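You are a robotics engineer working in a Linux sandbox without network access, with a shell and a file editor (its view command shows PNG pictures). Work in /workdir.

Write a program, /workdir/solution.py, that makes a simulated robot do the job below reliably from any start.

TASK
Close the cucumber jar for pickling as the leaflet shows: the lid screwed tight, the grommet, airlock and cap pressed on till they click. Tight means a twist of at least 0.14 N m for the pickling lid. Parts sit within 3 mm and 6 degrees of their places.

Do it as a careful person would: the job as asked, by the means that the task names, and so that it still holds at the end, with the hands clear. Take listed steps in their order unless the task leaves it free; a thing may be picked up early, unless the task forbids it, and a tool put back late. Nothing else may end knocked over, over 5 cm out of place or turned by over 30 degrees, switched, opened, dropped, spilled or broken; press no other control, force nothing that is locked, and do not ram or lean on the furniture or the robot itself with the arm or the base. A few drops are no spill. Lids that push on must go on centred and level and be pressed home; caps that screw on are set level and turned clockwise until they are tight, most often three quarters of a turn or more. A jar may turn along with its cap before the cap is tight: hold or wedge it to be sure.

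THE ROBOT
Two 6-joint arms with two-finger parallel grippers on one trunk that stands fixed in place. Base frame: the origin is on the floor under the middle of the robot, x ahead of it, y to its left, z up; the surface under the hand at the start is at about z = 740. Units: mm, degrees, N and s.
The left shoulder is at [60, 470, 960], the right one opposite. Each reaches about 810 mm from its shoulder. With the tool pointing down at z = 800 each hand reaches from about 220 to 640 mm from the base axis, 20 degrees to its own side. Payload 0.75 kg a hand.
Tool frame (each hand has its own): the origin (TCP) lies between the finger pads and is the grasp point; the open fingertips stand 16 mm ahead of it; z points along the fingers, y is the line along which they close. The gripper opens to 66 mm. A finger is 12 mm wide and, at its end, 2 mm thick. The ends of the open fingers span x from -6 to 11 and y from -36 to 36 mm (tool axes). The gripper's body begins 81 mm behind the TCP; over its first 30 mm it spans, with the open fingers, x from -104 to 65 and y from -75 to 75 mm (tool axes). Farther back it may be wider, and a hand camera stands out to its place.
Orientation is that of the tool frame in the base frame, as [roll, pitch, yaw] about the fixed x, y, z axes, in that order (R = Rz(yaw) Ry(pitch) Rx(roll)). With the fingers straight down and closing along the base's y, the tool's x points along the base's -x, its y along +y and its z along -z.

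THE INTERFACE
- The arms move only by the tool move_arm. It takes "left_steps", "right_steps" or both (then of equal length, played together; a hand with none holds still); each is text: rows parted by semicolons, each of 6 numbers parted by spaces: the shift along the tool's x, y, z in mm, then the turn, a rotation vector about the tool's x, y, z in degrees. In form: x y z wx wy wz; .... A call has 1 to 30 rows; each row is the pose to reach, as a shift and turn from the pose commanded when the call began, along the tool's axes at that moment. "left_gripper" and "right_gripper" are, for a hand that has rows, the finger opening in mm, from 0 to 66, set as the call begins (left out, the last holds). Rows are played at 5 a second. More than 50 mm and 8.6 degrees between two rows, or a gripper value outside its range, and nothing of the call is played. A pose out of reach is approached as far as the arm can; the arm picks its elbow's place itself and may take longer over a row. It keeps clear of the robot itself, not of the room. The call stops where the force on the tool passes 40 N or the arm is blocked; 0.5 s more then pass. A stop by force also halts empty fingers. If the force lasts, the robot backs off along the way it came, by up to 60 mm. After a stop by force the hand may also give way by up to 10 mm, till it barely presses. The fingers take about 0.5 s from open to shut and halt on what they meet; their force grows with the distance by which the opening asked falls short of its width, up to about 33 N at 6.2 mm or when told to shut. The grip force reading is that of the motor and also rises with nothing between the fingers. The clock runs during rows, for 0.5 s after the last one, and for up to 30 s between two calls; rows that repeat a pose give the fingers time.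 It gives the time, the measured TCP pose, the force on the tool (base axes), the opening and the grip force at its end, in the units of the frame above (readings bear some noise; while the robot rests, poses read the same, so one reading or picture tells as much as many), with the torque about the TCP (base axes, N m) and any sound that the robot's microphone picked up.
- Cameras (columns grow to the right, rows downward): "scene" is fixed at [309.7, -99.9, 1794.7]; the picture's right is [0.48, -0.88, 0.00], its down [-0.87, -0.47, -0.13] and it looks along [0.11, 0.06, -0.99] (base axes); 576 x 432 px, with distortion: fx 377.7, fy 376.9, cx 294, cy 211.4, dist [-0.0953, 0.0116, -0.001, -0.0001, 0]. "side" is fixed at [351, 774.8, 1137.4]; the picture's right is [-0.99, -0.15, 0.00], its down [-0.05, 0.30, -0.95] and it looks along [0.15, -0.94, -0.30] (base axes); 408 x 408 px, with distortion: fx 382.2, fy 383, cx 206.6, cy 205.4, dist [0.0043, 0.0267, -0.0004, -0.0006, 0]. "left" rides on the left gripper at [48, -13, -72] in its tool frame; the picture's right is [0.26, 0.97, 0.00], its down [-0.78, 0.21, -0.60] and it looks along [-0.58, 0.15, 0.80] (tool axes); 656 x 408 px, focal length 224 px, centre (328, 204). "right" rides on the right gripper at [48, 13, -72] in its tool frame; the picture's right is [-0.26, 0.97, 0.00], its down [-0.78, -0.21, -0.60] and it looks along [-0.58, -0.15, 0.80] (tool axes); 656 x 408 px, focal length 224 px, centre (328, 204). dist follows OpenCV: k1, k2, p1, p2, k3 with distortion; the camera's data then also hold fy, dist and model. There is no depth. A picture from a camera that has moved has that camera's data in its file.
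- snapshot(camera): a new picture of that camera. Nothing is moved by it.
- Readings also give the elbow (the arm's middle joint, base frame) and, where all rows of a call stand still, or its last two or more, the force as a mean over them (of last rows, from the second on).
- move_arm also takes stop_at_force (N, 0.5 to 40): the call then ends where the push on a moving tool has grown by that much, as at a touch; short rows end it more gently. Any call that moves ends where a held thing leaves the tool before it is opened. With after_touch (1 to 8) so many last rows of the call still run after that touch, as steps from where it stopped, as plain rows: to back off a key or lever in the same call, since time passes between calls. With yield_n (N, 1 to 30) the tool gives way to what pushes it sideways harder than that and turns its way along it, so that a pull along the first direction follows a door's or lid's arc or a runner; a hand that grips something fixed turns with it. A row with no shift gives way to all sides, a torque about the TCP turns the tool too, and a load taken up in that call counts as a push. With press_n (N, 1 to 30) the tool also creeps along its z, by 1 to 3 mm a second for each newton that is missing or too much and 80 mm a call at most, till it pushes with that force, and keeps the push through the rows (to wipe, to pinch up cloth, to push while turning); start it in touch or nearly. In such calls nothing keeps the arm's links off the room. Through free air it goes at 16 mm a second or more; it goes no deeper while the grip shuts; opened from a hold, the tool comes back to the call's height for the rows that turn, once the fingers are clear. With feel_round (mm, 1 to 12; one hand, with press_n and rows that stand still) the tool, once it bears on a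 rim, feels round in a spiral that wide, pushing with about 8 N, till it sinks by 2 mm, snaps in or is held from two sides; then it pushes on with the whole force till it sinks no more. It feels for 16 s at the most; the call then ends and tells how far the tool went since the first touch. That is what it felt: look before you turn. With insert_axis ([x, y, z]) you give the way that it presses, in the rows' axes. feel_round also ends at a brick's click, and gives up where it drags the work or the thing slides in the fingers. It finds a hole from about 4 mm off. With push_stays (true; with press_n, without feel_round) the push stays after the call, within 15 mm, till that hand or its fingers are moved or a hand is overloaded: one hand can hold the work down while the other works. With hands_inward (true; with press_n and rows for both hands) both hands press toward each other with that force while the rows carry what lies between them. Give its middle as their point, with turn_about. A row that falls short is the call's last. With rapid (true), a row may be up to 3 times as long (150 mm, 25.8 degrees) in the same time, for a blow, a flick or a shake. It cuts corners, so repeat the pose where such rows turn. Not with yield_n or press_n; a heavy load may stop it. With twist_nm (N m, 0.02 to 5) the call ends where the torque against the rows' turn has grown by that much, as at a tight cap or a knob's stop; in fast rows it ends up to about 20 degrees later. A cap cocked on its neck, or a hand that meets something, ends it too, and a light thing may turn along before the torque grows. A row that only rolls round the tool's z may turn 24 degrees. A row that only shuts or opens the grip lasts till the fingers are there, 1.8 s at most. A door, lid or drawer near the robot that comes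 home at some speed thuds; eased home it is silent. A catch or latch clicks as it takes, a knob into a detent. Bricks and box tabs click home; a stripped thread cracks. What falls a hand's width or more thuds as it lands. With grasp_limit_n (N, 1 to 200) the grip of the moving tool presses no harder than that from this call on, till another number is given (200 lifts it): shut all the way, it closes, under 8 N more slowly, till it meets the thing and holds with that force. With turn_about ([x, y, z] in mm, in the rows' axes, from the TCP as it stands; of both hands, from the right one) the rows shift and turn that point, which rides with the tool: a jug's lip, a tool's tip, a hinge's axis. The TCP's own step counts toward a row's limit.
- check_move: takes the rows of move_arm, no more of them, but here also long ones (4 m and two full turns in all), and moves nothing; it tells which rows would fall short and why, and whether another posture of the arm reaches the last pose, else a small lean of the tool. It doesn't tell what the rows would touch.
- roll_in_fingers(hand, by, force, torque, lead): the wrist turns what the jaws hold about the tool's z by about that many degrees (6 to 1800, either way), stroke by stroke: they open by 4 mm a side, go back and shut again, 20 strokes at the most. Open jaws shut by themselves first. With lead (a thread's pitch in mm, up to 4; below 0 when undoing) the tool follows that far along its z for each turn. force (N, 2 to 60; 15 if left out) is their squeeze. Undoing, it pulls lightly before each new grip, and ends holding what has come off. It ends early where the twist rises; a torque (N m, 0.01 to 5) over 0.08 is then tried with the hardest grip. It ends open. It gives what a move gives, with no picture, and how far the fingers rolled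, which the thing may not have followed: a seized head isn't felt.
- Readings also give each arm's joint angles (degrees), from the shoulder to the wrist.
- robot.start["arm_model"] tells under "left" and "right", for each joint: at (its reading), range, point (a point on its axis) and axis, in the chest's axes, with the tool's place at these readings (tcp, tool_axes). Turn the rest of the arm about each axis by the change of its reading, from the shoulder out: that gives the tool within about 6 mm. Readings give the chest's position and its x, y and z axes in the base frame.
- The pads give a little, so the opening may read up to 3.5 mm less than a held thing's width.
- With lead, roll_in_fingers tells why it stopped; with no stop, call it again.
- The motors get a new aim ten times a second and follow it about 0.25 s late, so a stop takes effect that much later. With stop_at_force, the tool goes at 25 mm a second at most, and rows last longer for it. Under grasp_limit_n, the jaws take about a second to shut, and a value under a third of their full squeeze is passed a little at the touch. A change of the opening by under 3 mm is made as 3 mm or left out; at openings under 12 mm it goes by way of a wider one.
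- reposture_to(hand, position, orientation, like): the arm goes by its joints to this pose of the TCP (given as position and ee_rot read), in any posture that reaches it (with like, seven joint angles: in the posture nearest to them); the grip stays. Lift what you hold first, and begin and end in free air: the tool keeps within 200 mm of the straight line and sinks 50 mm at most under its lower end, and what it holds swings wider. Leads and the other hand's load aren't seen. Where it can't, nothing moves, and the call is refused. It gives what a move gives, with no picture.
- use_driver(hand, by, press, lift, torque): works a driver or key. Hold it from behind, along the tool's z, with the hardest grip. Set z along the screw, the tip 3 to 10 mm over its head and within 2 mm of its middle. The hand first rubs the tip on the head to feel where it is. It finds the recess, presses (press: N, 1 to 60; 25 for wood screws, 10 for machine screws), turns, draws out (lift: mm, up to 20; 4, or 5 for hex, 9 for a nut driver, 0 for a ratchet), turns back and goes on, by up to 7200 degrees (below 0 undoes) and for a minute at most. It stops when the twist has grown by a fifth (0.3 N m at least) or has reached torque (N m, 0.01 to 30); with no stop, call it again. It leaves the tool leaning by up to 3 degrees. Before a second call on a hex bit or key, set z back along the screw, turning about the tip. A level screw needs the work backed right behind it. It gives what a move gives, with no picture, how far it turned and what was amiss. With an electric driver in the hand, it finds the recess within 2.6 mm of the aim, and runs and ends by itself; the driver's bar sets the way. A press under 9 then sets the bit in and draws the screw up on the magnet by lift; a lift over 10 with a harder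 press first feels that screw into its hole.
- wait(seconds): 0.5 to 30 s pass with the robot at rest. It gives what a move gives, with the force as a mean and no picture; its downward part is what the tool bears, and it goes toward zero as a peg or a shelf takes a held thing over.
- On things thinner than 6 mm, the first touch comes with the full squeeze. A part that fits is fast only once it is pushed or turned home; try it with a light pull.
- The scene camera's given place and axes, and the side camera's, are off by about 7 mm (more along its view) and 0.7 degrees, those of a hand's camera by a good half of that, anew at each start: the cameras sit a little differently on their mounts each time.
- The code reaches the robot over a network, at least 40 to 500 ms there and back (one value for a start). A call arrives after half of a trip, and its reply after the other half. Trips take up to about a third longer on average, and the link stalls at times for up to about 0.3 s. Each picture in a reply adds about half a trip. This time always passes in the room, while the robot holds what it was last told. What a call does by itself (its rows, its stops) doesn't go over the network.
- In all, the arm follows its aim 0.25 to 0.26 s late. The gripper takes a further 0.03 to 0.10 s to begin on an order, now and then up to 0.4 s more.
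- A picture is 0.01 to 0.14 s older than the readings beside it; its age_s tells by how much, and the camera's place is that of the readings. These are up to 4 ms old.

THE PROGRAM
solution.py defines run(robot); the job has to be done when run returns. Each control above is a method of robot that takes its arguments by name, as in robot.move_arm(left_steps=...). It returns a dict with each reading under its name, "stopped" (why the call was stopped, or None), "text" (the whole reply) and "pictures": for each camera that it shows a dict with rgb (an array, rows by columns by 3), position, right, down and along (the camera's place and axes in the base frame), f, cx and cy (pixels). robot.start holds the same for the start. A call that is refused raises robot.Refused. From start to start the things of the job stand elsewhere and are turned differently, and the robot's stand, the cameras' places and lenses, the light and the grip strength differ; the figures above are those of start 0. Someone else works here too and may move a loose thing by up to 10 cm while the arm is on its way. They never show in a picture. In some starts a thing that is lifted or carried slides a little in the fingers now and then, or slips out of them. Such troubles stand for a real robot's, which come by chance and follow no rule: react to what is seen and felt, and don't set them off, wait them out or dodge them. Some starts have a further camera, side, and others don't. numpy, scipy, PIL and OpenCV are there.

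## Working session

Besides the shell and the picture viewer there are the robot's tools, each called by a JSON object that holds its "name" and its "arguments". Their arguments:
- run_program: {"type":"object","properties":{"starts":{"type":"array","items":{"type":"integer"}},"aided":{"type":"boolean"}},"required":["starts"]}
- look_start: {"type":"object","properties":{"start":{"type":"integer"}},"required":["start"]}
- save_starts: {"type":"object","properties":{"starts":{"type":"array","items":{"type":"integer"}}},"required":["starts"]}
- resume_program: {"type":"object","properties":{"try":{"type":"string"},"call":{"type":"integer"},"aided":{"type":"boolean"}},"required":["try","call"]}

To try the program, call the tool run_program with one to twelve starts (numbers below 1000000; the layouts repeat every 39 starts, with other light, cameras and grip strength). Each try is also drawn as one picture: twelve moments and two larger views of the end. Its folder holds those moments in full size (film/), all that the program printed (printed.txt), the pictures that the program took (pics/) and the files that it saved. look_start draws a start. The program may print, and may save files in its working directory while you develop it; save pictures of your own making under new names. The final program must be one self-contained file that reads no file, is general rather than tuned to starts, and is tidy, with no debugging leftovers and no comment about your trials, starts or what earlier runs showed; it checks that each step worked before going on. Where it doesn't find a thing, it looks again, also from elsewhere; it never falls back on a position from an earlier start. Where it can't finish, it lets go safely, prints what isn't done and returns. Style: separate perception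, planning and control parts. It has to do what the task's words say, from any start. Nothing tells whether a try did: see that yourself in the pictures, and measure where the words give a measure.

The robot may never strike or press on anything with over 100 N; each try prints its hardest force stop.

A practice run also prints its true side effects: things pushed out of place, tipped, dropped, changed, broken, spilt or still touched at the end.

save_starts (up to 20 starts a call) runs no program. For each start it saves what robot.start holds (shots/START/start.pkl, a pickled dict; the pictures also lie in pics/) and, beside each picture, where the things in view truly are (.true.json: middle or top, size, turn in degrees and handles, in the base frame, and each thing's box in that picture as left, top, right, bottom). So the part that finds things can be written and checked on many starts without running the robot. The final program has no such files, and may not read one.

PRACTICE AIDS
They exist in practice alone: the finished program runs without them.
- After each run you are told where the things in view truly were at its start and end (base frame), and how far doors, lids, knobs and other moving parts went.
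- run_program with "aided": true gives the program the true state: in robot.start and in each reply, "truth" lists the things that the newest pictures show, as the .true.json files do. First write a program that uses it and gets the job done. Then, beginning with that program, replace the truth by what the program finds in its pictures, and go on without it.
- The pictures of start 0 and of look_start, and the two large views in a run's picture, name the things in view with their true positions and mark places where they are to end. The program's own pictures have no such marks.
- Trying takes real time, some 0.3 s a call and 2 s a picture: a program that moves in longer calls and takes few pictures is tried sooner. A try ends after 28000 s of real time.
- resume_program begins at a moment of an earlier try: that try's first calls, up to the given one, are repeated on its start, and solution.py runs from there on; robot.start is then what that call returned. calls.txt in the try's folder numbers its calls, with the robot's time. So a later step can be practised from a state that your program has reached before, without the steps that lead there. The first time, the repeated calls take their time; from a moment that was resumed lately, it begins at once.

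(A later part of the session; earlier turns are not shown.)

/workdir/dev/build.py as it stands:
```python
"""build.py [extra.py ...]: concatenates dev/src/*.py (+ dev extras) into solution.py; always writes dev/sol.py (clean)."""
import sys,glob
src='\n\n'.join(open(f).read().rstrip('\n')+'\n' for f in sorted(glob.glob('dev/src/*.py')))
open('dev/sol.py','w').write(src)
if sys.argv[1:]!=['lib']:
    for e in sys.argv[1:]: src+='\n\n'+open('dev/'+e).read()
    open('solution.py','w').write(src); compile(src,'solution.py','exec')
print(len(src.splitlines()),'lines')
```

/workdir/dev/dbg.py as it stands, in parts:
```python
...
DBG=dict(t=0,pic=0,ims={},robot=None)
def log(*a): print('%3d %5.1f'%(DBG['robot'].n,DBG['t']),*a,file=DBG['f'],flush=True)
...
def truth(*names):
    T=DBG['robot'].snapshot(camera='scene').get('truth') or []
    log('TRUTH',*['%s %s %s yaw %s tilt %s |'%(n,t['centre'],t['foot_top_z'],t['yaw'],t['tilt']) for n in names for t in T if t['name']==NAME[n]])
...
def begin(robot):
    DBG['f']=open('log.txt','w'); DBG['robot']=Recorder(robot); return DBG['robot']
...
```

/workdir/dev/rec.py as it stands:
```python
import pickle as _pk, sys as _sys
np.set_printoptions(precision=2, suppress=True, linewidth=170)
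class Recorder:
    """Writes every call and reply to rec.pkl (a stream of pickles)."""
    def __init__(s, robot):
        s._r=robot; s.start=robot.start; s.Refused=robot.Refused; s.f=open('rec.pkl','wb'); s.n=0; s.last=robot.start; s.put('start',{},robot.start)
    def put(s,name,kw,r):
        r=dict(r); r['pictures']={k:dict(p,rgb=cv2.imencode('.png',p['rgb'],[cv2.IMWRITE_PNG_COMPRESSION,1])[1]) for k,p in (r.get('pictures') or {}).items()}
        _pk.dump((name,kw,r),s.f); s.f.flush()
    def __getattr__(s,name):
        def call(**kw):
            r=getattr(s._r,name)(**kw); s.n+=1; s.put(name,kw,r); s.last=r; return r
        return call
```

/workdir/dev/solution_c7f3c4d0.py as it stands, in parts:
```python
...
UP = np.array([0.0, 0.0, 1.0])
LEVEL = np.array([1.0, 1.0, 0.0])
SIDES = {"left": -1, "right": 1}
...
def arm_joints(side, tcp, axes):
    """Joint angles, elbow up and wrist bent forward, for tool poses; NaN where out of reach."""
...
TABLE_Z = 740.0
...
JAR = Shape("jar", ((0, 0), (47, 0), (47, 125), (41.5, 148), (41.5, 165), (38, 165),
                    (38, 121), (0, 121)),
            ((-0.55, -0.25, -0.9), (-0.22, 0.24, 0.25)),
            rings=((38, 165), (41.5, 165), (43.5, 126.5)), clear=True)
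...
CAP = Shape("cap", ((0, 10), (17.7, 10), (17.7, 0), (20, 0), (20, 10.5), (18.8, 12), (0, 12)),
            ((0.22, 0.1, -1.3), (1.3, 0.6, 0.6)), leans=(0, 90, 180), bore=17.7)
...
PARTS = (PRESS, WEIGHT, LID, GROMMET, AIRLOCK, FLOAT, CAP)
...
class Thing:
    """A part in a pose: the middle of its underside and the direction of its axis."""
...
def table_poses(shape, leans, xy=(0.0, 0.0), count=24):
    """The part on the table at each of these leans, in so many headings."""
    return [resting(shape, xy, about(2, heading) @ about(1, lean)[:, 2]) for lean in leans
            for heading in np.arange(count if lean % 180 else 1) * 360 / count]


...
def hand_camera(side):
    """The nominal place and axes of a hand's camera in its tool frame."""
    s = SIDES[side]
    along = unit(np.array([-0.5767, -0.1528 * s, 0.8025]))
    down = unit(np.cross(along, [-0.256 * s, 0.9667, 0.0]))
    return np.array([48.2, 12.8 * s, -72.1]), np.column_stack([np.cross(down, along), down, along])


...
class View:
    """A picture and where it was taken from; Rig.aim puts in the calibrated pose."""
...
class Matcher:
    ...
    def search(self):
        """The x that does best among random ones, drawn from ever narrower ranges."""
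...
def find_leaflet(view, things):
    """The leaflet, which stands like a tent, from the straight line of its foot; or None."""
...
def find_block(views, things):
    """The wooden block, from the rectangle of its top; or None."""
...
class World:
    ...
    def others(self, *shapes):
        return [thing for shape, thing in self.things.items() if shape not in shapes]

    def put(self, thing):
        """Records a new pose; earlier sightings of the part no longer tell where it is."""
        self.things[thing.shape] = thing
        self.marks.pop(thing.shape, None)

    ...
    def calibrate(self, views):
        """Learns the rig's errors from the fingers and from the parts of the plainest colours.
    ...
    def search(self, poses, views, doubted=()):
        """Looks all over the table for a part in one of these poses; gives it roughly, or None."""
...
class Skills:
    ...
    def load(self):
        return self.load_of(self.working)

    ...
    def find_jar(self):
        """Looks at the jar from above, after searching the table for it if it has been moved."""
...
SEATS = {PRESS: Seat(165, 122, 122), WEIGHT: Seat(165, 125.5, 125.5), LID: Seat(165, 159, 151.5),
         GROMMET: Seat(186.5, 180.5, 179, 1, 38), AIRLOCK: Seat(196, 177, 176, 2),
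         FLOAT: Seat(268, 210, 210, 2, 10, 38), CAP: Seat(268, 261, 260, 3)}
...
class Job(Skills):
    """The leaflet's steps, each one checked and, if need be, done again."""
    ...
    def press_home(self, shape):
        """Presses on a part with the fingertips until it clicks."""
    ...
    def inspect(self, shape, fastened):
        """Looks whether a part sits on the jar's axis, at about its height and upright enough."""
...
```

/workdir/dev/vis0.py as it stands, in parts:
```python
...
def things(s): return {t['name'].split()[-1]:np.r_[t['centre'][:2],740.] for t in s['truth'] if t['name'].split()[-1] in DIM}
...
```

```bash
cd /workdir && for r in 027_start25 029_start38 030_start40 030_start43 036_start1016 038_start64 039_start61 039_start64 039_start69 039_start71 040_start74 048_start85 050_start93 050_start98 052_start110 055_start211; do echo "== $r"; grep -E "heard|CHECKPOINT (grommet|airlock|float|cap)|TROUBLE" runs/$r/log.txt | cut -c1-150; done
```

```text
== 027_start25
201 291.7 CHECKPOINT grommet call 201
227 330.6 TROUBLE a pose is out of reach
250 364.8   mv l 4 p [520.7  64.6 947.7] F [-1.8  1.9 30. ] tz 0.01 g 15.3 0.2  {'heard': 'snap'}
254 368.7 CHECKPOINT airlock call 254
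313 460.6   mv l 4 p [510.2  62.8 979.9] F [ 4.6 -2.8 25. ] tz -0.04 g 32.5 32.9  {'heard': 'snap'}
318 466.2 CHECKPOINT float call 318
348 515.2   mv r 3 p [ 507.7   49.5 1090.4] F [-5.4 -5.9 -2. ] tz 0.02 g 25.0 0.1  {'heard': 'pop'}
350 516.5 TROUBLE the float does not show in its place
357 527.6   mv r 12 p [ 262.8 -197.7 1059.6] F [3.3 2.9 0.7] tz 0.04 g 65.5 0.1  {'heard': 'thud, thud, thud'}
400 586.1 TROUBLE the float does not show in its place
408 598.4 TROUBLE the float is not where it was
416 609.4 TROUBLE the float is not where it was
424 619.0 TROUBLE the float does not show in its place
432 630.2 TROUBLE the float is not where it was
432 630.2 TROUBLE the float is not in place after 6 attempts
== 029_start38
185 324.7 CHECKPOINT grommet call 185
221 379.6   mv r 4 p [ 421.9 -184.2  952.4] F [ 2.7  1.7 23.5] tz -0.03 g 16.2 0.1  {'heard': 'snap'}
225 383.6 CHECKPOINT airlock call 225
258 450.9   mv r 4 p [ 420.  -191.5  982.9] F [ 2.6  0.  26.8] tz 0.08 g 31.6 33.1  {'heard': 'snap'}
263 456.5 CHECKPOINT float call 263
288 494.2 CHECKPOINT cap call 288
334 561.1   mv r 4 p [ 421.8 -184.9 1028.8] F [-0.9 -0.2 23. ] tz 0.04 g 7.0 0.3  {'heard': 'snap, pop'}
335 562.7   mv r 4 p [ 421.9 -184.7 1028.7] F [ 1.5 -0.1 28.7] tz 0.01 g 7.0 0.2  {'heard': 'snap'}
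== 030_start40
 78 102.9 TROUBLE the weight is not where it was
219 311.5 CHECKPOINT grommet call 219
255 362.4   mv r 4 p [ 407.9 -164.2  953.5] F [-1.1  0.5 24. ] tz -0.03 g 16.3 0.8  {'heard': 'snap'}
259 366.0 CHECKPOINT airlock call 259
270 393.4 TROUBLE the airlock is no longer in the fingers as it was taken
272 396.8 TROUBLE the airlock has slipped out of the fingers
307 462.0   mv r 4 p [ 402.4 -174.   995.5] F [ 5.5  4.9 18.6] tz 0.05 g 31.8 33.4  {'heard': 'snap'}
312 467.1 CHECKPOINT float call 312
342 502.4 CHECKPOINT cap call 342
384 557.1   mv r 4 p [ 406.9 -164.2 1029.5] F [ 1.1  1.6 24.7] tz -0.02 g 6.3 0.0  {'heard': 'snap, pop'}
385 558.7   mv r 4 p [ 407.2 -164.  1029.4] F [ 2.1  3.1 32.2] tz -0.01 g 6.3 0.0  {'heard': 'snap'}
== 030_start43
159 223.8 CHECKPOINT grommet call 159
193 265.4   mv r 4 p [353.1 -88.7 957.5] F [ 1.1  1.3 12.9] tz 0.01 g 16.3 0.5  {'heard': 'snap'}
197 268.8 CHECKPOINT airlock call 197
229 319.9   mv r 4 p [353.  -99.9 994.2] F [ 1.6  2.  13.8] tz 0.06 g 32.7 27.0  {'heard': 'snap'}
234 324.9 CHECKPOINT float call 234
257 355.9 CHECKPOINT cap call 257
313 421.1   mv r 2 p [ 350.1  -90.2 1025.1] F [ 1.1 -1.3  3.7] tz -0.05 g 39.9 8.3  {'heard': 'pop'}
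314 422.2   mv r 2 p [ 351.7  -90.5 1024.4] F [ 0.  -3.1  3.9] tz -0.02 g 39.7 7.8  {'heard': 'snap'}
334 444.7   mv r 4 p [ 352.2  -88.9 1034. ] F [ 0.3  1.2 20.3] tz -0.04 g 6.8 0.3  {'heard': 'snap'}
== 036_start1016
173 244.6 CHECKPOINT grommet call 173
210 292.3   mv r 4 p [509.8 -71.6 957.8] F [ 2.3  1.4 24.5] tz 0.05 g 15.9 0.3  {'heard': 'snap'}
214 295.8 CHECKPOINT airlock call 214
295 400.6   mv l 4 p [505.  -75.8 987.6] F [ 3.2 -3.3 26.5] tz -0.06 g 33.0 32.2  {'heard': 'snap'}
296 401.8   mv l 3 p [504.4 -76.2 987.1] F [ 4.3 -5.   0.1] tz -0.02 g 33.0 31.9  {'heard': 'pop'}
297 403.0   mv l 2 p [504.1 -75.6 985.3] F [ 4.5 -5.7  0.3] tz 0.04 g 48.9 0.0  {'heard': 'snap'}
300 405.4 CHECKPOINT float call 300
329 444.2 CHECKPOINT cap call 329
351 474.0   mv r 2 p [ 504.1  -77.5 1026.7] F [4.6 4.2 4.6] tz -0.03 g 39.3 8.9  {'heard': 'pop'}
352 475.2   mv r 3 p [ 504.6  -76.7 1027. ] F [2.6 3.3 0.1] tz -0.03 g 39.3 8.3  {'heard': 'snap'}
366 491.5   mv r 4 p [ 506.9  -74.1 1035.1] F [ 0.1 -0.1 12.6] tz 0.02 g 6.0 0.1  {'heard': 'snap'}
== 038_start64
128 160.0 TROUBLE the lid is not where it was
255 338.5 CHECKPOINT grommet call 255
269 362.3   mv r 11 p [ 478.4   10.9 1064.5] F [-4.7 -4.6 -1.7] tz 0.0 g 4.2 0.1  {'stopped': 'stopped in row 8 (right hand): the held thing left the 
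269 362.3 TROUBLE the arm did not get there: stopped in row 8 (right hand): the held thing left the tool; the commanded pose is now the measured one
271 364.8 TROUBLE the grommet has slipped out of the fingers
282 391.7 TROUBLE the fingers do not get round the grommet
341 502.3   mv l 4 p [523.5  65.4 948. ] F [-5.   5.1 15. ] tz -0.03 g 15.9 0.1  {'heard': 'snap'}
345 506.1 CHECKPOINT airlock call 345
403 588.3   mv r 4 p [516.2  54.3 996.3] F [-5.2 -6.3 20.7] tz 0.05 g 32.5 32.5  {'heard': 'snap'}
408 593.1 CHECKPOINT float call 408
435 629.3 CHECKPOINT cap call 435
454 660.8   mv r 2 p [ 513.4   49.1 1026.7] F [5.2 5.2 3.7] tz 0.03 g 39.2 9.5  {'heard': 'pop'}
455 661.8   mv r 2 p [ 511.6   48.2 1026.7] F [4.  5.2 5.5] tz -0.03 g 39.2 9.5  {'heard': 'snap'}
485 698.0   mv l 4 p [ 521.7   66.4 1023. ] F [-0.3  1.9 14.3] tz -0.08 g 5.6 0.1  {'heard': 'snap, pop'}
486 699.4   mv l 4 p [ 521.4   66.8 1022.8] F [ 2.2 -0.7 18.5] tz -0.02 g 5.6 0.1  {'heard': 'snap'}
== 039_start61
 97 153.2 TROUBLE the arm did not get there: stopped in row 4 (left hand): the held thing left the tool; the commanded pose is now the measured one
 99 155.9 TROUBLE the weight has slipped out of the fingers
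202 330.6 CHECKPOINT grommet call 202
206 336.4 TROUBLE the grommet is not between the fingers
252 424.6   mv r 4 p [ 359.9 -220.2  955.2] F [-1.2 -0.4 22.6] tz 0.0 g 14.3 0.0  {'heard': 'snap'}
256 428.3 CHECKPOINT airlock call 256
283 473.8   mv r 4 p [ 355.  -220.5  998.3] F [-1.5 -1.  16.3] tz 0.06 g 31.6 31.7  {'heard': 'snap'}
288 479.5 CHECKPOINT float call 288
315 515.1 CHECKPOINT cap call 315
376 607.6   mv r 4 p [ 358.8 -216.6 1031.6] F [-3.  -1.9 19.6] tz 0.04 g 6.5 0.3  {'heard': 'snap, pop'}
377 609.1   mv r 4 p [ 358.8 -216.6 1031.6] F [-0.3 -1.3 24.8] tz -0.03 g 6.5 0.3  {'heard': 'snap'}
== 039_start64
180 245.9 CHECKPOINT grommet call 180
196 270.8 TROUBLE the grommet is held in a way that does not reach the jar
250 355.9   mv l 4 p [523.7  66.4 947.3] F [-2.   3.3 15.8] tz -0.04 g 15.9 0.1  {'heard': 'snap'}
254 359.3 CHECKPOINT airlock call 254
309 436.7   mv r 4 p [512.1  49.8 995.6] F [ 4.   6.8 20.5] tz -0.02 g 32.7 33.4  {'heard': 'snap'}
310 437.9   mv r 3 p [512.5  49.7 997.1] F [-1.7 -1.5 -1.9] tz 0.06 g 32.7 33.2  {'heard': 'pop'}
325 459.5   mv l 4 p [ 522.8   66.5 1018.4] F [ 0.4 -0.1 14.7] tz 0.0 g 29.0 0.1  {'heard': 'snap'}
329 463.0 CHECKPOINT float call 329
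363 508.7 CHECKPOINT cap call 363
407 572.2   mv l 4 p [ 522.6   67.  1022.5] F [ 1.2 -0.7 17.2] tz -0.05 g 6.3 0.1  {'heard': 'snap, pop'}
409 574.9   mv l 4 p [ 522.6   67.2 1022.5] F [-3.1  2.3 20.6] tz 0.01 g 6.3 0.1  {'heard': 'snap'}
== 039_start69
183 289.0 CHECKPOINT grommet call 183
216 337.7   mv r 4 p [ 277.2 -151.3  954.4] F [ 1.3  2.7 20.8] tz 0.0 g 15.8 0.0  {'heard': 'snap'}
220 341.4 CHECKPOINT airlock call 220
275 443.9   mv l 2 p [ 270.1 -147.3  994.7] F [ 2.2 -6.9  2.4] tz 0.0 g 31.5 33.6  {'heard': 'pop'}
285 457.0   mv l 4 p [ 270.2 -146.2  992.9] F [ 1.5 -2.4 17.5] tz 0.11 g 31.5 33.4  {'heard': 'snap'}
308 492.8   mv r 4 p [ 277.  -151.8 1026.8] F [-1.4 -1.  25.7] tz -0.03 g 28.6 0.2  {'heard': 'snap'}
312 496.5 CHECKPOINT float call 312
337 530.2 CHECKPOINT cap call 337
373 579.0   mv r 4 p [ 277.  -151.5 1030.7] F [ 0.1 -0.4 23.9] tz 0.03 g 7.7 0.4  {'heard': 'snap'}
== 039_start71
103 140.8 TROUBLE the lid is not between the fingers
186 275.1 CHECKPOINT grommet call 186
223 322.9   mv r 4 p [476.1 -43.5 951.2] F [-0.6 -0.2 26.1] tz -0.03 g 15.7 0.0  {'heard': 'snap'}
227 326.5 CHECKPOINT airlock call 227
265 387.9   mv r 4 p [463.9 -47.8 964.1] F [ 1.7  0.  23.5] tz 0.11 g 31.3 32.9  {'heard': 'snap'}
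270 392.4 CHECKPOINT float call 270
299 430.8 CHECKPOINT cap call 299
301 435.5 TROUBLE the cap is not where it was
352 505.6   mv r 4 p [ 475.6  -44.  1027.8] F [-1.7 -2.2 21. ] tz 0.0 g 5.7 0.1  {'heard': 'snap, pop'}
353 507.0   mv r 4 p [ 475.8  -44.  1027.7] F [ 1.5  0.8 28.1] tz 0.06 g 5.7 0.1  {'heard': 'snap'}
== 040_start74
 75 137.8 TROUBLE the weight is not where it was
 97 179.0 TROUBLE the arm did not get there: stopped in row 11 (left hand): the held thing left the tool; the commanded pose is now the measured one
 99 182.0 TROUBLE the weight has slipped out of the fingers
227 387.6 CHECKPOINT grommet call 227
259 437.2   mv r 4 p [ 472.1 -102.4  955.1] F [ 0.6 -0.1 13.8] tz 0.0 g 14.2 0.2  {'heard': 'snap'}
263 441.3 CHECKPOINT airlock call 263
272 467.3 TROUBLE the arm did not get there: stopped in row 4 (right hand): the held thing left the tool; the commanded pose is now the measured one
274 470.3 TROUBLE the airlock has slipped out of the fingers
331 608.4   mv l 4 p [ 468.3 -110.4  998.8] F [ 0.5 -2.  24.7] tz 0.03 g 32.3 32.2  {'heard': 'snap'}
336 614.1 CHECKPOINT float call 336
364 657.0 CHECKPOINT cap call 364
431 756.3   mv r 4 p [ 471.6 -104.5 1033.1] F [ 3.1  2.7 20.6] tz 0.0 g 5.0 0.2  {'heard': 'snap, pop'}
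439 769.3 TROUBLE the cap did not click
470 816.1 TROUBLE the cap did not click
502 862.8 TROUBLE the cap did not click
534 912.2 TROUBLE the cap did not click
572 968.0 TROUBLE the cap did not click
603 1015.1 TROUBLE the cap did not click
603 1015.1 TROUBLE the cap is not in place after 6 attempts
== 048_start85
 45  96.5 TROUBLE the press is held in a way that does not reach the jar
209 380.8 TROUBLE the lid is not where it was
222 403.6 TROUBLE the lid is not where it was
304 564.4 CHECKPOINT grommet call 304
346 634.1   mv r 4 p [544.6 -56.2 953.2] F [-5.9 -4.4 20.7] tz 0.04 g 13.7 0.0  {'heard': 'snap'}
350 638.9 CHECKPOINT airlock call 350
381 693.3   mv r 4 p [546.  -58.6 991. ] F [ 1.9  1.4 26.1] tz -0.01 g 31.5 33.1  {'heard': 'snap'}
386 700.0 CHECKPOINT float call 386
416 749.3 CHECKPOINT cap call 416
464 826.4   mv r 4 p [ 542.6  -58.3 1028.7] F [-0.4  0.9 23.9] tz 0.0 g 5.2 0.0  {'heard': 'snap, pop'}
465 828.2   mv r 4 p [ 542.4  -58.5 1028.7] F [-4.8 -3.7 24. ] tz -0.03 g 5.2 0.1  {'heard': 'snap'}
== 050_start93
165 273.1 CHECKPOINT grommet call 165
197 322.2   mv l 4 p [346.8 -56.1 952.3] F [ 1.2 -2.1 16.1] tz -0.03 g 15.8 0.4  {'heard': 'snap'}
201 326.0 CHECKPOINT airlock call 201
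228 379.9   mv r 4 p [345.2 -55.2 993. ] F [-2.8 -2.6 15.6] tz 0.05 g 32.9 30.9  {'heard': 'snap'}
233 386.0 CHECKPOINT float call 233
260 424.2 CHECKPOINT cap call 260
297 474.1   mv r 4 p [ 352.   -54.2 1028.3] F [ 1.2  1.5 16.1] tz 0.02 g 6.3 0.0  {'heard': 'snap'}
298 475.6   mv r 3 p [ 352.1  -53.6 1028.6] F [ 0.1 -1.2  0.4] tz 0.01 g 6.3 0.1  {'heard': 'pop'}
299 477.0   mv r 3 p [ 350.7  -54.1 1066. ] F [-4.  -6.3 -3.2] tz 0.02 g 6.3 0.0  {'heard': 'snap'}
== 050_start98
185 274.1 CHECKPOINT grommet call 185
217 318.0   mv r 4 p [452.6 -86.7 953.1] F [-0.9 -0.5 13.3] tz 0.01 g 16.0 0.8  {'heard': 'snap'}
221 321.6 CHECKPOINT airlock call 221
249 374.8   mv r 4 p [444.5 -90.7 997.3] F [ 3.4  1.4 21.3] tz -0.01 g 31.4 33.0  {'heard': 'snap'}
254 379.8 CHECKPOINT float call 254
287 418.9 CHECKPOINT cap call 287
328 469.6   mv r 4 p [ 451.6  -86.7 1030. ] F [ 1.8  2.8 19.5] tz 0.0 g 6.1 0.4  {'heard': 'snap'}
329 470.7   mv r 3 p [ 451.8  -86.2 1030.4] F [1.8 2.4 2.2] tz -0.04 g 6.1 0.0  {'heard': 'pop'}
330 471.9   mv r 3 p [ 451.3  -86.2 1070.2] F [-5.4 -4.4 -2.4] tz -0.03 g 6.1 0.0  {'heard': 'snap'}
== 052_start110
164 280.2 CHECKPOINT grommet call 164
197 333.6   mv r 4 p [473.8 -42.6 951.3] F [ 0.9 -0.2 23.4] tz -0.01 g 13.9 0.1  {'heard': 'snap'}
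201 337.6 CHECKPOINT airlock call 201
214 371.3 TROUBLE the arm did not get there: stopped in row 4 (right hand): the held thing left the tool; the commanded pose is now the measured one
216 374.1 TROUBLE the airlock has slipped out of the fingers
242 445.9 TROUBLE the airlock is not where it was
278 517.4   mv l 4 p [469.4 -43.8 992. ] F [ 0.   0.7 20.7] tz -0.03 g 32.1 33.1  {'heard': 'snap'}
283 523.2 CHECKPOINT float call 283
315 569.3 CHECKPOINT cap call 315
358 628.2   mv r 4 p [ 472.9  -44.4 1027.8] F [ 4.7  3.6 21.2] tz -0.01 g 5.1 0.5  {'heard': 'snap, pop'}
359 629.7   mv r 4 p [ 473.1  -44.4 1027.8] F [ 2.1 -0.6 24.2] tz 0.04 g 5.1 0.0  {'heard': 'snap'}
== 055_start211
 15 408.4 CHECKPOINT airlock call 15
 45 465.9   mv r 4 p [234.1 -17.3 992.2] F [-0.2 -1.4 20.6] tz -0.01 g 32.3 32.8  {'heard': 'snap'}
 50 471.1 CHECKPOINT float call 50
 81 508.8 CHECKPOINT cap call 81
119 558.9   mv r 4 p [ 241.2  -11.1 1028.3] F [ 0.1 -2.  23.4] tz -0.02 g 5.9 0.2  {'heard': 'snap, pop'}
120 560.3   mv r 4 p [ 241.4  -10.9 1028.5] F [-1.4 -1.3 27.1] tz 0.0 g 5.9 0.5  {'heard': 'snap'}
```

```bash
cd /workdir && ls -d runs/04[1-6]*; for r in runs/04[1-5]*; do echo "== $r"; grep -vE "fit p|  off " $r/log.txt | cut -c1-140 | tail -n +1 | awk 'NR>=1' | grep -E "TRUTH|heard|CLICKS|PUSH|LIFT|WIGGLE|TWIST|TROUBLE|PRESS_HOME|CRASH" | head -24; done
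```

```text
runs/041_start74
runs/042_start74
runs/043_start74
runs/044_start74
runs/045_start74
runs/046_start45
== runs/041_start74
== runs/042_start74
 18 793.4 PRESS_HOME
 59 851.1 PRESS_HOME
 86 889.5 TROUBLE the cap did not click
 86 889.5 CRASH Traceback (most recent call last):
    job.unseat(CAP); job.snap_in(CAP); job.inspect(CAP,True); log('CLICKS',job.body.clicks)
== runs/043_start74
 10 783.7 WIGGLE 1 0
 11 785.3 WIGGLE 1 90
 12 786.9 WIGGLE 1 180
 13 788.5 WIGGLE 1 270
 14 790.0 WIGGLE 2.5 0
 15 791.6 WIGGLE 2.5 90
 16 793.2 WIGGLE 2.5 180
 17 794.8 WIGGLE 2.5 270
 20 799.2 CLICKS 2
 46 834.0   mv r 2 p [ 467.4 -106.3 1031.1] F [-0.2  0.  -0.1] tz -0.01 g 52.1 0.1  {'heard': 'thud'}
 47 835.4 PRESS_HOME
 55 846.1 TROUBLE the fingertips do not meet the cap
 55 846.1 CRASH Traceback (most recent call last):
    job.press_home(CAP); log('CLICKS',job.body.clicks)
== runs/044_start74
  7 778.4 TRUTHRAW [{'name': 'pickling lid', 'centre': [471.0, -116.0, 909.0], 'size': [93.0, 93.0, 36.0], 'yaw': -74.0, 'tilt': 0, 'foot_to
  7 778.4 TWIST 3 -20
  8 781.1 TWIST 3 20
  9 783.3 TWIST 3 0
 10 785.5 TWIST 10 -20
 11 787.7 TWIST 10 20
 12 789.9 TWIST 10 0
 13 792.1 WIGGLE 0 1.5 0
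 14 793.6 WIGGLE 0 1.5 90
 15 795.2 WIGGLE 0 1.5 180
 16 796.8 WIGGLE 0 1.5 270
 17 798.5 WIGGLE 0 3 0
 18 800.1 WIGGLE 0 3 90
 19 801.7 WIGGLE 0 3 180
 20 803.3 WIGGLE 0 3 270
 21 804.8 WIGGLE 8 1.5 0
 22 806.4 WIGGLE 8 1.5 90
 23 808.0 WIGGLE 8 1.5 180
 24 809.7 WIGGLE 8 1.5 270
 25 811.2 WIGGLE 8 3 0
 26 812.8 WIGGLE 8 3 90
 27 814.4 WIGGLE 8 3 180
 28 816.0 WIGGLE 8 3 270
 32 821.8 CLICKS 2
== runs/045_start74
 26 803.8 PRESS_HOME
 44 830.9 CLICKS 2
 58 847.8 PUSH 40
 59 849.3 PUSH 55
 60 850.9 PUSH 70
 61 852.4 PUSH 0
 64 856.9 CLICKS 2
```

```bash
cd /workdir && sed -n '700,745p' runs/040_start74/log.txt | cut -c1-150; sed -n '/^def run/,$p' runs/041_start74/solution.py | tail -32
```

```text
411 729.0   mv r 2 p [ 467.3 -108.  1030.1] F [-3.6 -2.9  2.3] tz 0.05 g 38.9 7.8  
411 729.0     off [-0.2  0.6 -0.8]
412 730.3   mv r 2 p [ 467.3 -107.5 1030.1] F [-1.1 -1.8  6.1] tz 0.0 g 38.9 8.5  
412 730.3     off [-0.1  1.  -0.8]
413 731.7   mv r 3 p [ 467.3 -107.2 1030.6] F [-1.4 -0.7 -2.6] tz 0.0 g 38.9 8.2  
414 731.7     fit p414 cap 1.00/0.75/1.00 d [-0.   0.1  0.1] 0.1 deg foot [ 463.6 -115.  1000.5] 
414 731.7 LOWERED True
414 731.7 LEAVE
415 734.0   mv r 2 p [ 467.4 -107.1 1031. ] F [-0.6 -0.3 -0.6] tz 0.0 g 52.1 0.2  
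416 735.5   mv r 3 p [ 467.4 -107.6 1071. ] F [-5.1 -3.1 -2.3] tz 0.05 g 52.1 0.1  
416 735.5 INSPECT
417 736.7   mv r 2 p [ 468.3 -106.3 1073.4] F [1.3 1.5 0.9] tz -0.02 g 49.2 0.1  
418 736.7     fit p418 lid 0.81/0.36/1.00 d [ 0.  -0.1 -0.3] 0.0 deg foot [ 462.2 -116.3  893.5] 
418 736.7     fit p418 cap 0.94/1.00/1.00 d [ 1.1  0.9 -0.4] 0.1 deg foot [ 463.3 -115.4 1000.6] 
418 736.7 PRESS_HOME
419 740.2   mv r 3 p [ 471.8 -107.3 1064.2] F [-2.7 -3.9 -2.6] tz 0.01 g 19.5 0.1  
420 741.4   mv r 2 p [ 471.7 -104.7 1044.3] F [4.5 3.3 3. ] tz 0.01 g 4.6 0.0  
421 742.6   mv r 2 p [ 471.5 -104.6 1042.3] F [1.9 1.3 0.4] tz 0.03 g 4.6 0.1  
421 742.6     off [ 0.4 -0.5  6.6]
422 743.8   mv r 2 p [ 470.4 -102.7 1037.6] F [3.7 3.  1.6] tz 0.01 g 4.6 0.0  
422 743.8     off [-0.8  1.6  1.9]
423 745.0   mv r 2 p [ 470.2 -104.  1037.2] F [-0.2 -0.6 -1.6] tz -0.02 g 4.6 0.2  
423 745.0     off [-1.   0.1  1.5]
424 746.2   mv r 2 p [ 471.5 -105.  1037.7] F [-0.3  1.7  0.2] tz 0.05 g 4.6 0.1  
424 746.2     off [ 0.4 -0.9  2. ]
425 747.4   mv r 2 p [ 472.4 -103.8 1034.9] F [5.2 4.7 5. ] tz -0.03 g 4.6 0.0  
425 747.4     off [ 1.4  0.4 -0.8]
426 748.6   mv r 2 p [ 471.9 -103.9 1034.8] F [2.5 1.2 3.8] tz 0.0 g 4.6 0.1  
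426 748.6     off [ 0.8  0.3 -0.9]
427 749.9   mv r 2 p [ 471.3 -103.8 1035.1] F [5.  4.3 8.2] tz -0.05 g 4.6 0.1  
427 749.9     off [ 0.3  0.5 -0.7]
428 751.5   mv r 4 p [ 471.2 -104.2 1034.7] F [ 2.   1.8 11.6] tz 0.0 g 4.6 0.0  
429 753.1   mv r 4 p [ 471.7 -104.4 1034.5] F [ 2.8  2.4 16.2] tz 0.0 g 4.6 0.1  
430 754.7   mv r 4 p [ 471.6 -104.6 1034.2] F [ 1.5  0.2 16.9] tz 0.02 g 4.6 0.1  
431 756.3   mv r 4 p [ 471.6 -104.5 1033.1] F [ 3.1  2.7 20.6] tz 0.0 g 5.0 0.2  {'heard': 'snap, pop'}
432 757.9   mv r 4 p [ 470.6 -105.3 1033.2] F [-1.9 -2.3 18.8] tz -0.05 g 5.0 0.5  
433 759.8   mv r 4 p [ 471.7 -104.7 1033.1] F [ 1.8  2.6 26.8] tz 0.02 g 5.0 0.1  
434 761.4   mv r 4 p [ 471.7 -104.7 1033. ] F [ 1.8  1.4 28.8] tz 0.01 g 5.0 0.5  
435 763.0   mv r 4 p [ 471.7 -104.7 1032.9] F [-0.8 -1.5 31.6] tz 0.04 g 5.0 0.1  
436 764.5   mv r 4 p [ 471.7 -104.7 1032.8] F [ 1.3  0.8 35. ] tz -0.02 g 5.0 0.1  
437 766.5   mv r 4 p [ 471.4 -104.5 1033.4] F [-3.8 -4.   0.4] tz 0.02 g 5.0 0.3  {'stopped': 'stopped in row 4 (right hand): the force on the tool pa
438 767.9   mv r 3 p [ 471.3 -104.4 1033.6] F [-2.5 -2.4 -0.6] tz 0.0 g 4.6 0.0  
439 769.3   mv r 3 p [ 471.9 -105.  1067.4] F [-4.8 -4.9 -3.3] tz -0.03 g 4.6 0.0  
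439 769.3 TROUBLE the cap did not click
439 769.3 BACK_OFF
440 770.6   mv r 3 p [ 471.2 -105.2 1069.9] F [-2.2 -2.3 -1.9] tz 0.0 g 4.6 0.1  
    n=DBG['robot'].n; log('CHECKPOINT',tag,'call',n)
    with open('ck_%s.pkl'%tag,'wb') as f: _P(f).dump((job,extra,n))
def restore(path):
    job,extra,DBG['robot'].n=_U(open('/workdir/runs/'+path+'.pkl','rb')).load(); DBG['on']=1
    for a in job.body.arms.values(): a.__dict__.setdefault('mounts',[a.__dict__.get('mount')]*9)
    return job,extra
def begin(robot):
    DBG['f']=open('log.txt','w'); DBG['robot']=Recorder(robot); return DBG['robot']
_wrap(Skills,'step',lambda r,*a,**k:log('    off',r.round(1)))
_wrap(Job,'swing',lambda r,j,*a,**k:log('    swung',r[0].round(0),j.arm.torque[2]))
_wrap(Planner,'stroke',lambda r,*a:log('STROKE',r[0].side,'tilt %.0f head %.0f cost %.1f'%(tilt_of(r[0].held),r[0].heading,r[0].cost),r[1]))
_run=run
def run(robot):
    try: _run(begin(robot))
    except Exception: log('CRASH',_tb.format_exc()); raise
    log('END rss',__import__('resource').getrusage(0).ru_maxrss//1024,'cpu %.0f'%_time.process_time())


def run(robot):
    r=begin(robot); job,_=restore('040_start74/ck_cap'); r.n=0
    for a in job.body.arms.values(): a.read(robot.start); a.restart()
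    job.working='right'; w=job.world
    w.put(Thing(CAP,w.things[LID].foot*LEVEL+1000.5*UP)); w.stack.append(CAP)
    try:
        job.inspect(CAP,True)
        thing=w.things[CAP]
        st=[s for s in job.planner.stances(thing,30) if s.side=='right']; s=st[np.argmin(costs_of(st))]
        s=replace(s,grip=replace(s.grip,force=20))
        job.go('right',job.planner.joints(s,thing,30),s.grip.opening); job.slide(s,thing,7); job.close_on(s,thing)
        q=job.arm.q
        for push in (-2,-4,-6,-8,-10,-12,-15,-18,-22,-26): log('PULL',push); job.body.bear('right',[q]*3,push,s.pinch)
    except Exception: log('CRASH',_tb.format_exc())
```

```bash
cd /workdir && cat > dev/x259.py <<'EOF'
def rebuilt(robot,run_name,stack,working):
    import glob,json
    from PIL import Image
    def view_of(f):
        j=json.load(open(f[:-4]+'.json')); j['rgb']=np.array(Image.open(f).convert('RGB')); cam=f[:-4].split('_')[-1]; v=View(cam,j)
        if cam in SIDES:
            p,a=hand_camera(cam); axes=v.given_axes@a.T; v.q=arm_joints(cam,v.given_place-axes@p,axes); v.opening=65.9
        return v
    r=begin(robot); job=Job(r); w=job.world
    log('START heard',robot.start.get('heard'),'|',robot.start.get('text','')[:300].replace('\n',' / '))
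    fs=[f for f in sorted(glob.glob('/workdir/runs/%s/pics/*.png'%run_name)) if '/000_' not in f]
    views=[view_of(f) for f in fs[:11]]; w.calibrate(views); job.views={v.camera:v for v in views}; DBG['on']=1
    w.put(w.search(table_poses(JAR,JAR.leans[:1]),views))
    w.obstacles=list(filter(None,(find_leaflet(job.views['scene'],w.others()),find_block(views,w.others()))))
    w.marks=type(w.marks)()
    for s in stack:
        w.put(Thing(s,w.things[JAR].foot*LEVEL+(TABLE_Z+SEATS[s].home)*UP)); w.stack.append(s)
    job.working=working
    return job
def run(robot):
    job=rebuilt(robot,'061_start259',PARTS,'right'); job.body.clicks=2
    try:
        job.find_jar()
        job.inspect(CAP,False)
        truth('lid','grommet','airlock','float','cap')
        try: job.press_home(CAP)
        except Trouble: pass
        log('CLICKS',job.body.clicks)
        truth('lid','grommet','airlock','float','cap')
    except Exception: log('CRASH',_tb.format_exc()); raise
EOF
python3 dev/build.py rec.py dbg.py x259.py; grep -n "marks" dev/src/25_world* | head
```

```text
2557 lines
71:        self.things, self.marks, self.stack, self.obstacles = {}, {}, [JAR], []
80:        self.marks.pop(thing.shape, None)
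84:        self.marks.pop(shape, None)
104:        self.things, self.marks = {}, {}
120:            self.marks[shape] = rig.add_landmark(self.things[shape].middle)
123:                    rig.add_sighting(view, self.marks[shape], thing)
124:        if len(self.marks) < 3:
130:                self.sight(view, self.marks, doubt)
136:        for shape, mark in self.marks.items():
138:            self.things[shape] = thing.moved(self.rig.landmarks[mark] - thing.middle)
```

{"name": "resume_program", "arguments": {"try": "061_start259", "call": 389, "aided": true}}

```text
start 259: the program ran to its end; ended at 666 s after 22 calls; force stops 0; side effects: none; picture: runs/062_start259/film.png
truly, at the start (base frame, mm): cucumber jar middle [512.0, 60.0, 822.0], turned 7.0 degrees; pickle press middle [383.0, 204.0, 759.0], turned -58.0 degrees; pickling weight middle [384.0, 22.0, 757.0], turned -177.0 degrees; airlock float middle [484.0, -139.0, 761.0], turned -131.0 degrees; pickling lid middle [550.0, 290.0, 758.0], turned -102.0 degrees; grommet middle [541.0, -46.0, 748.0], turned -152.0 degrees; airlock middle [598.0, -336.0, 757.0], turned -75.0 degrees; airlock cap middle [451.0, -312.0, 746.0], turned 32.0 degrees; airlock block middle [550.0, -200.0, 754.0], turned -90.0 degrees
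truly, at the end (base frame, mm): cucumber jar middle [514.0, 60.0, 822.0], turned 3.0 degrees; pickle press middle [513.0, 61.0, 881.0], turned -60.0 degrees; pickling weight middle [513.0, 61.0, 883.0], turned -174.0 degrees; airlock float middle [512.0, 58.0, 971.0], turned -27.0 degrees; pickling lid middle [514.0, 60.0, 909.0], turned 148.0 degrees; grommet middle [513.0, 60.0, 928.0], turned -108.0 degrees; airlock middle [513.0, 60.0, 962.0], turned -126.0 degrees; airlock cap middle [513.0, 60.0, 1007.0], turned -89.0 degrees; pickling leaflet middle [841.0, 40.0, 873.0], turned -98.0 degrees; airlock block middle [550.0, -200.0, 754.0], turned -90.0 degrees
```

```bash
cd /workdir && cut -c1-420 runs/062_start259/log.txt
```

```text
  0   0.0 START heard None | time_s: 620.6 / left_position: [301.3, 540.3, 1113.7] / left_ee_rot: [-180.0, 0.3, 169.9] / left_ft_force: [-0.3, -0.2, 0.4] / left_torque: [0.02, 0.0, -0.02] / left_grip_width: 50.2 / left_grip_force: 0.1 / left_joint angles: [-16.3, -19.7, 0.0, 99.9, 0.1, 99.6, -26.4] / left_elbow: [16.9, 457.0, 1263.1] / right_pos
  0   0.0 FIND_JAR
  1 636.7   mv r 24 p [ 462.4    4.3 1086.8] F [-0.2  1.  -0.1] tz -0.04 g 66.0 0.1  
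  2 636.7     fit p2 lid 0.95/0.55/1.00 d [ 2.3  0.6 -0.9] 0.0 deg foot [522.   52.1 890.6] 
  2 636.7 INSPECT
  3 639.0   mv r 3 p [ 459.9    1.8 1126.1] F [-4.3 -5.9 -3.7] tz -0.04 g 51.5 0.1  
  4 639.0     fit p4 cap 0.97/1.00/1.00 d [ 1.1 -0.4 -0.4] 0.7 deg foot [523.3  51.3 999.6] 
  5 639.0 TRUTH lid [514.0, 60.0, 909.0] [891.0, 927.0] yaw 148.0 tilt 0 | grommet [513.0, 60.0, 928.0] [919.0, 936.0] yaw -108.0 tilt 0 | airlock [513.0, 60.0, 962.0] [916.0, 1008.0] yaw -126.0 tilt 0 | float [512.0, 58.0, 971.0] [950.0, 992.0] yaw -27.0 tilt 0 | cap [513.0, 60.0, 1008.0] [1002.0, 1014.0] yaw -89.0 tilt 0 |
  5 639.0 PRESS_HOME
  6 644.5   mv r 17 p [ 305.5 -544.9 1109.3] F [ 3.3 -0.9  2.1] tz -0.05 g 51.5 0.1  
  7 648.0   mv l 14 p [ 466.5   93.3 1079.2] F [-2.2  2.3 -0.9] tz -0.01 g 50.2 0.1  
  8 648.0     fit p8 lid 0.95/0.59/1.00 d [-0.5  1.6  0.7] 0.0 deg foot [521.7  53.2 891.6] 
  9 650.5   mv l 4 p [ 516.4   66.8 1050.3] F [-2.7  1.3  0.1] tz 0.05 g 5.9 0.1  
 10 651.6   mv l 2 p [ 518.    67.  1032.2] F [ 6.  -5.9  1.6] tz 0.02 g 5.9 0.1  
 11 652.9   mv l 2 p [ 518.4   67.  1028.2] F [ 6.4 -5.9  2.3] tz -0.03 g 5.9 0.2  
 11 652.9     off [0.5 0.2 5.4]
 12 654.0   mv l 2 p [ 518.6   66.9 1028.2] F [ 3.1 -3.5  0.4] tz 0.03 g 5.9 0.0  
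 12 654.0     off [0.8 0.1 5.4]
 13 655.2   mv l 2 p [ 518.    67.2 1026.4] F [ 2.7 -2.3  1.3] tz -0.01 g 5.9 0.0  
 13 655.2     off [0.1 0.4 3.5]
 14 656.3   mv l 2 p [ 517.4   67.1 1023.8] F [ 5.3 -4.9  3.7] tz 0.03 g 5.9 0.1  
 14 656.3     off [-0.4  0.2  1. ]
 15 657.4   mv l 2 p [ 517.9   66.8 1023.9] F [ 3.9 -3.5  3.6] tz 0.04 g 5.9 0.2  
 15 657.4     off [ 0.1 -0.1  1.1]
 16 658.6   mv l 2 p [ 518.    66.7 1023.7] F [ 3.5 -4.3  6.2] tz 0.0 g 5.9 0.2  
 16 658.6     off [ 0.3 -0.3  0.9]
 17 659.8   mv l 2 p [ 518.1   66.7 1023.5] F [ 3.1 -3.2  8.4] tz 0.02 g 5.9 0.1  
 17 659.8     off [ 0.5 -0.3  0.7]
 18 661.3   mv l 4 p [ 518.2   66.9 1023.4] F [-0.1 -0.3 12.5] tz 0.06 g 5.9 0.3  
 19 662.8   mv l 4 p [ 517.8   67.4 1022.5] F [ 1.7 -0.9 15.6] tz 0.02 g 5.9 0.0  {'heard': 'snap'}
 20 664.1   mv l 3 p [ 517.8   66.9 1022.4] F [-0.3 -0.6  2.1] tz 0.07 g 5.9 0.0  
 21 665.5   mv l 3 p [ 519.1   69.2 1058.5] F [-6.3  5.1 -3.4] tz 0.02 g 5.9 0.1  
 21 665.5 CLICKS 3
 22 665.5 TRUTH lid [514.0, 60.0, 909.0] [891.0, 927.0] yaw 148.0 tilt 0 | grommet [513.0, 60.0, 928.0] [919.0, 936.0] yaw -108.0 tilt 0 | airlock [513.0, 60.0, 962.0] [916.0, 1008.0] yaw -126.0 tilt 0 | float [512.0, 58.0, 971.0] [950.0, 992.0] yaw -27.0 tilt 0 | cap [513.0, 60.0, 1007.0] [1001.0, 1013.0] yaw -89.0 tilt 0 |
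```

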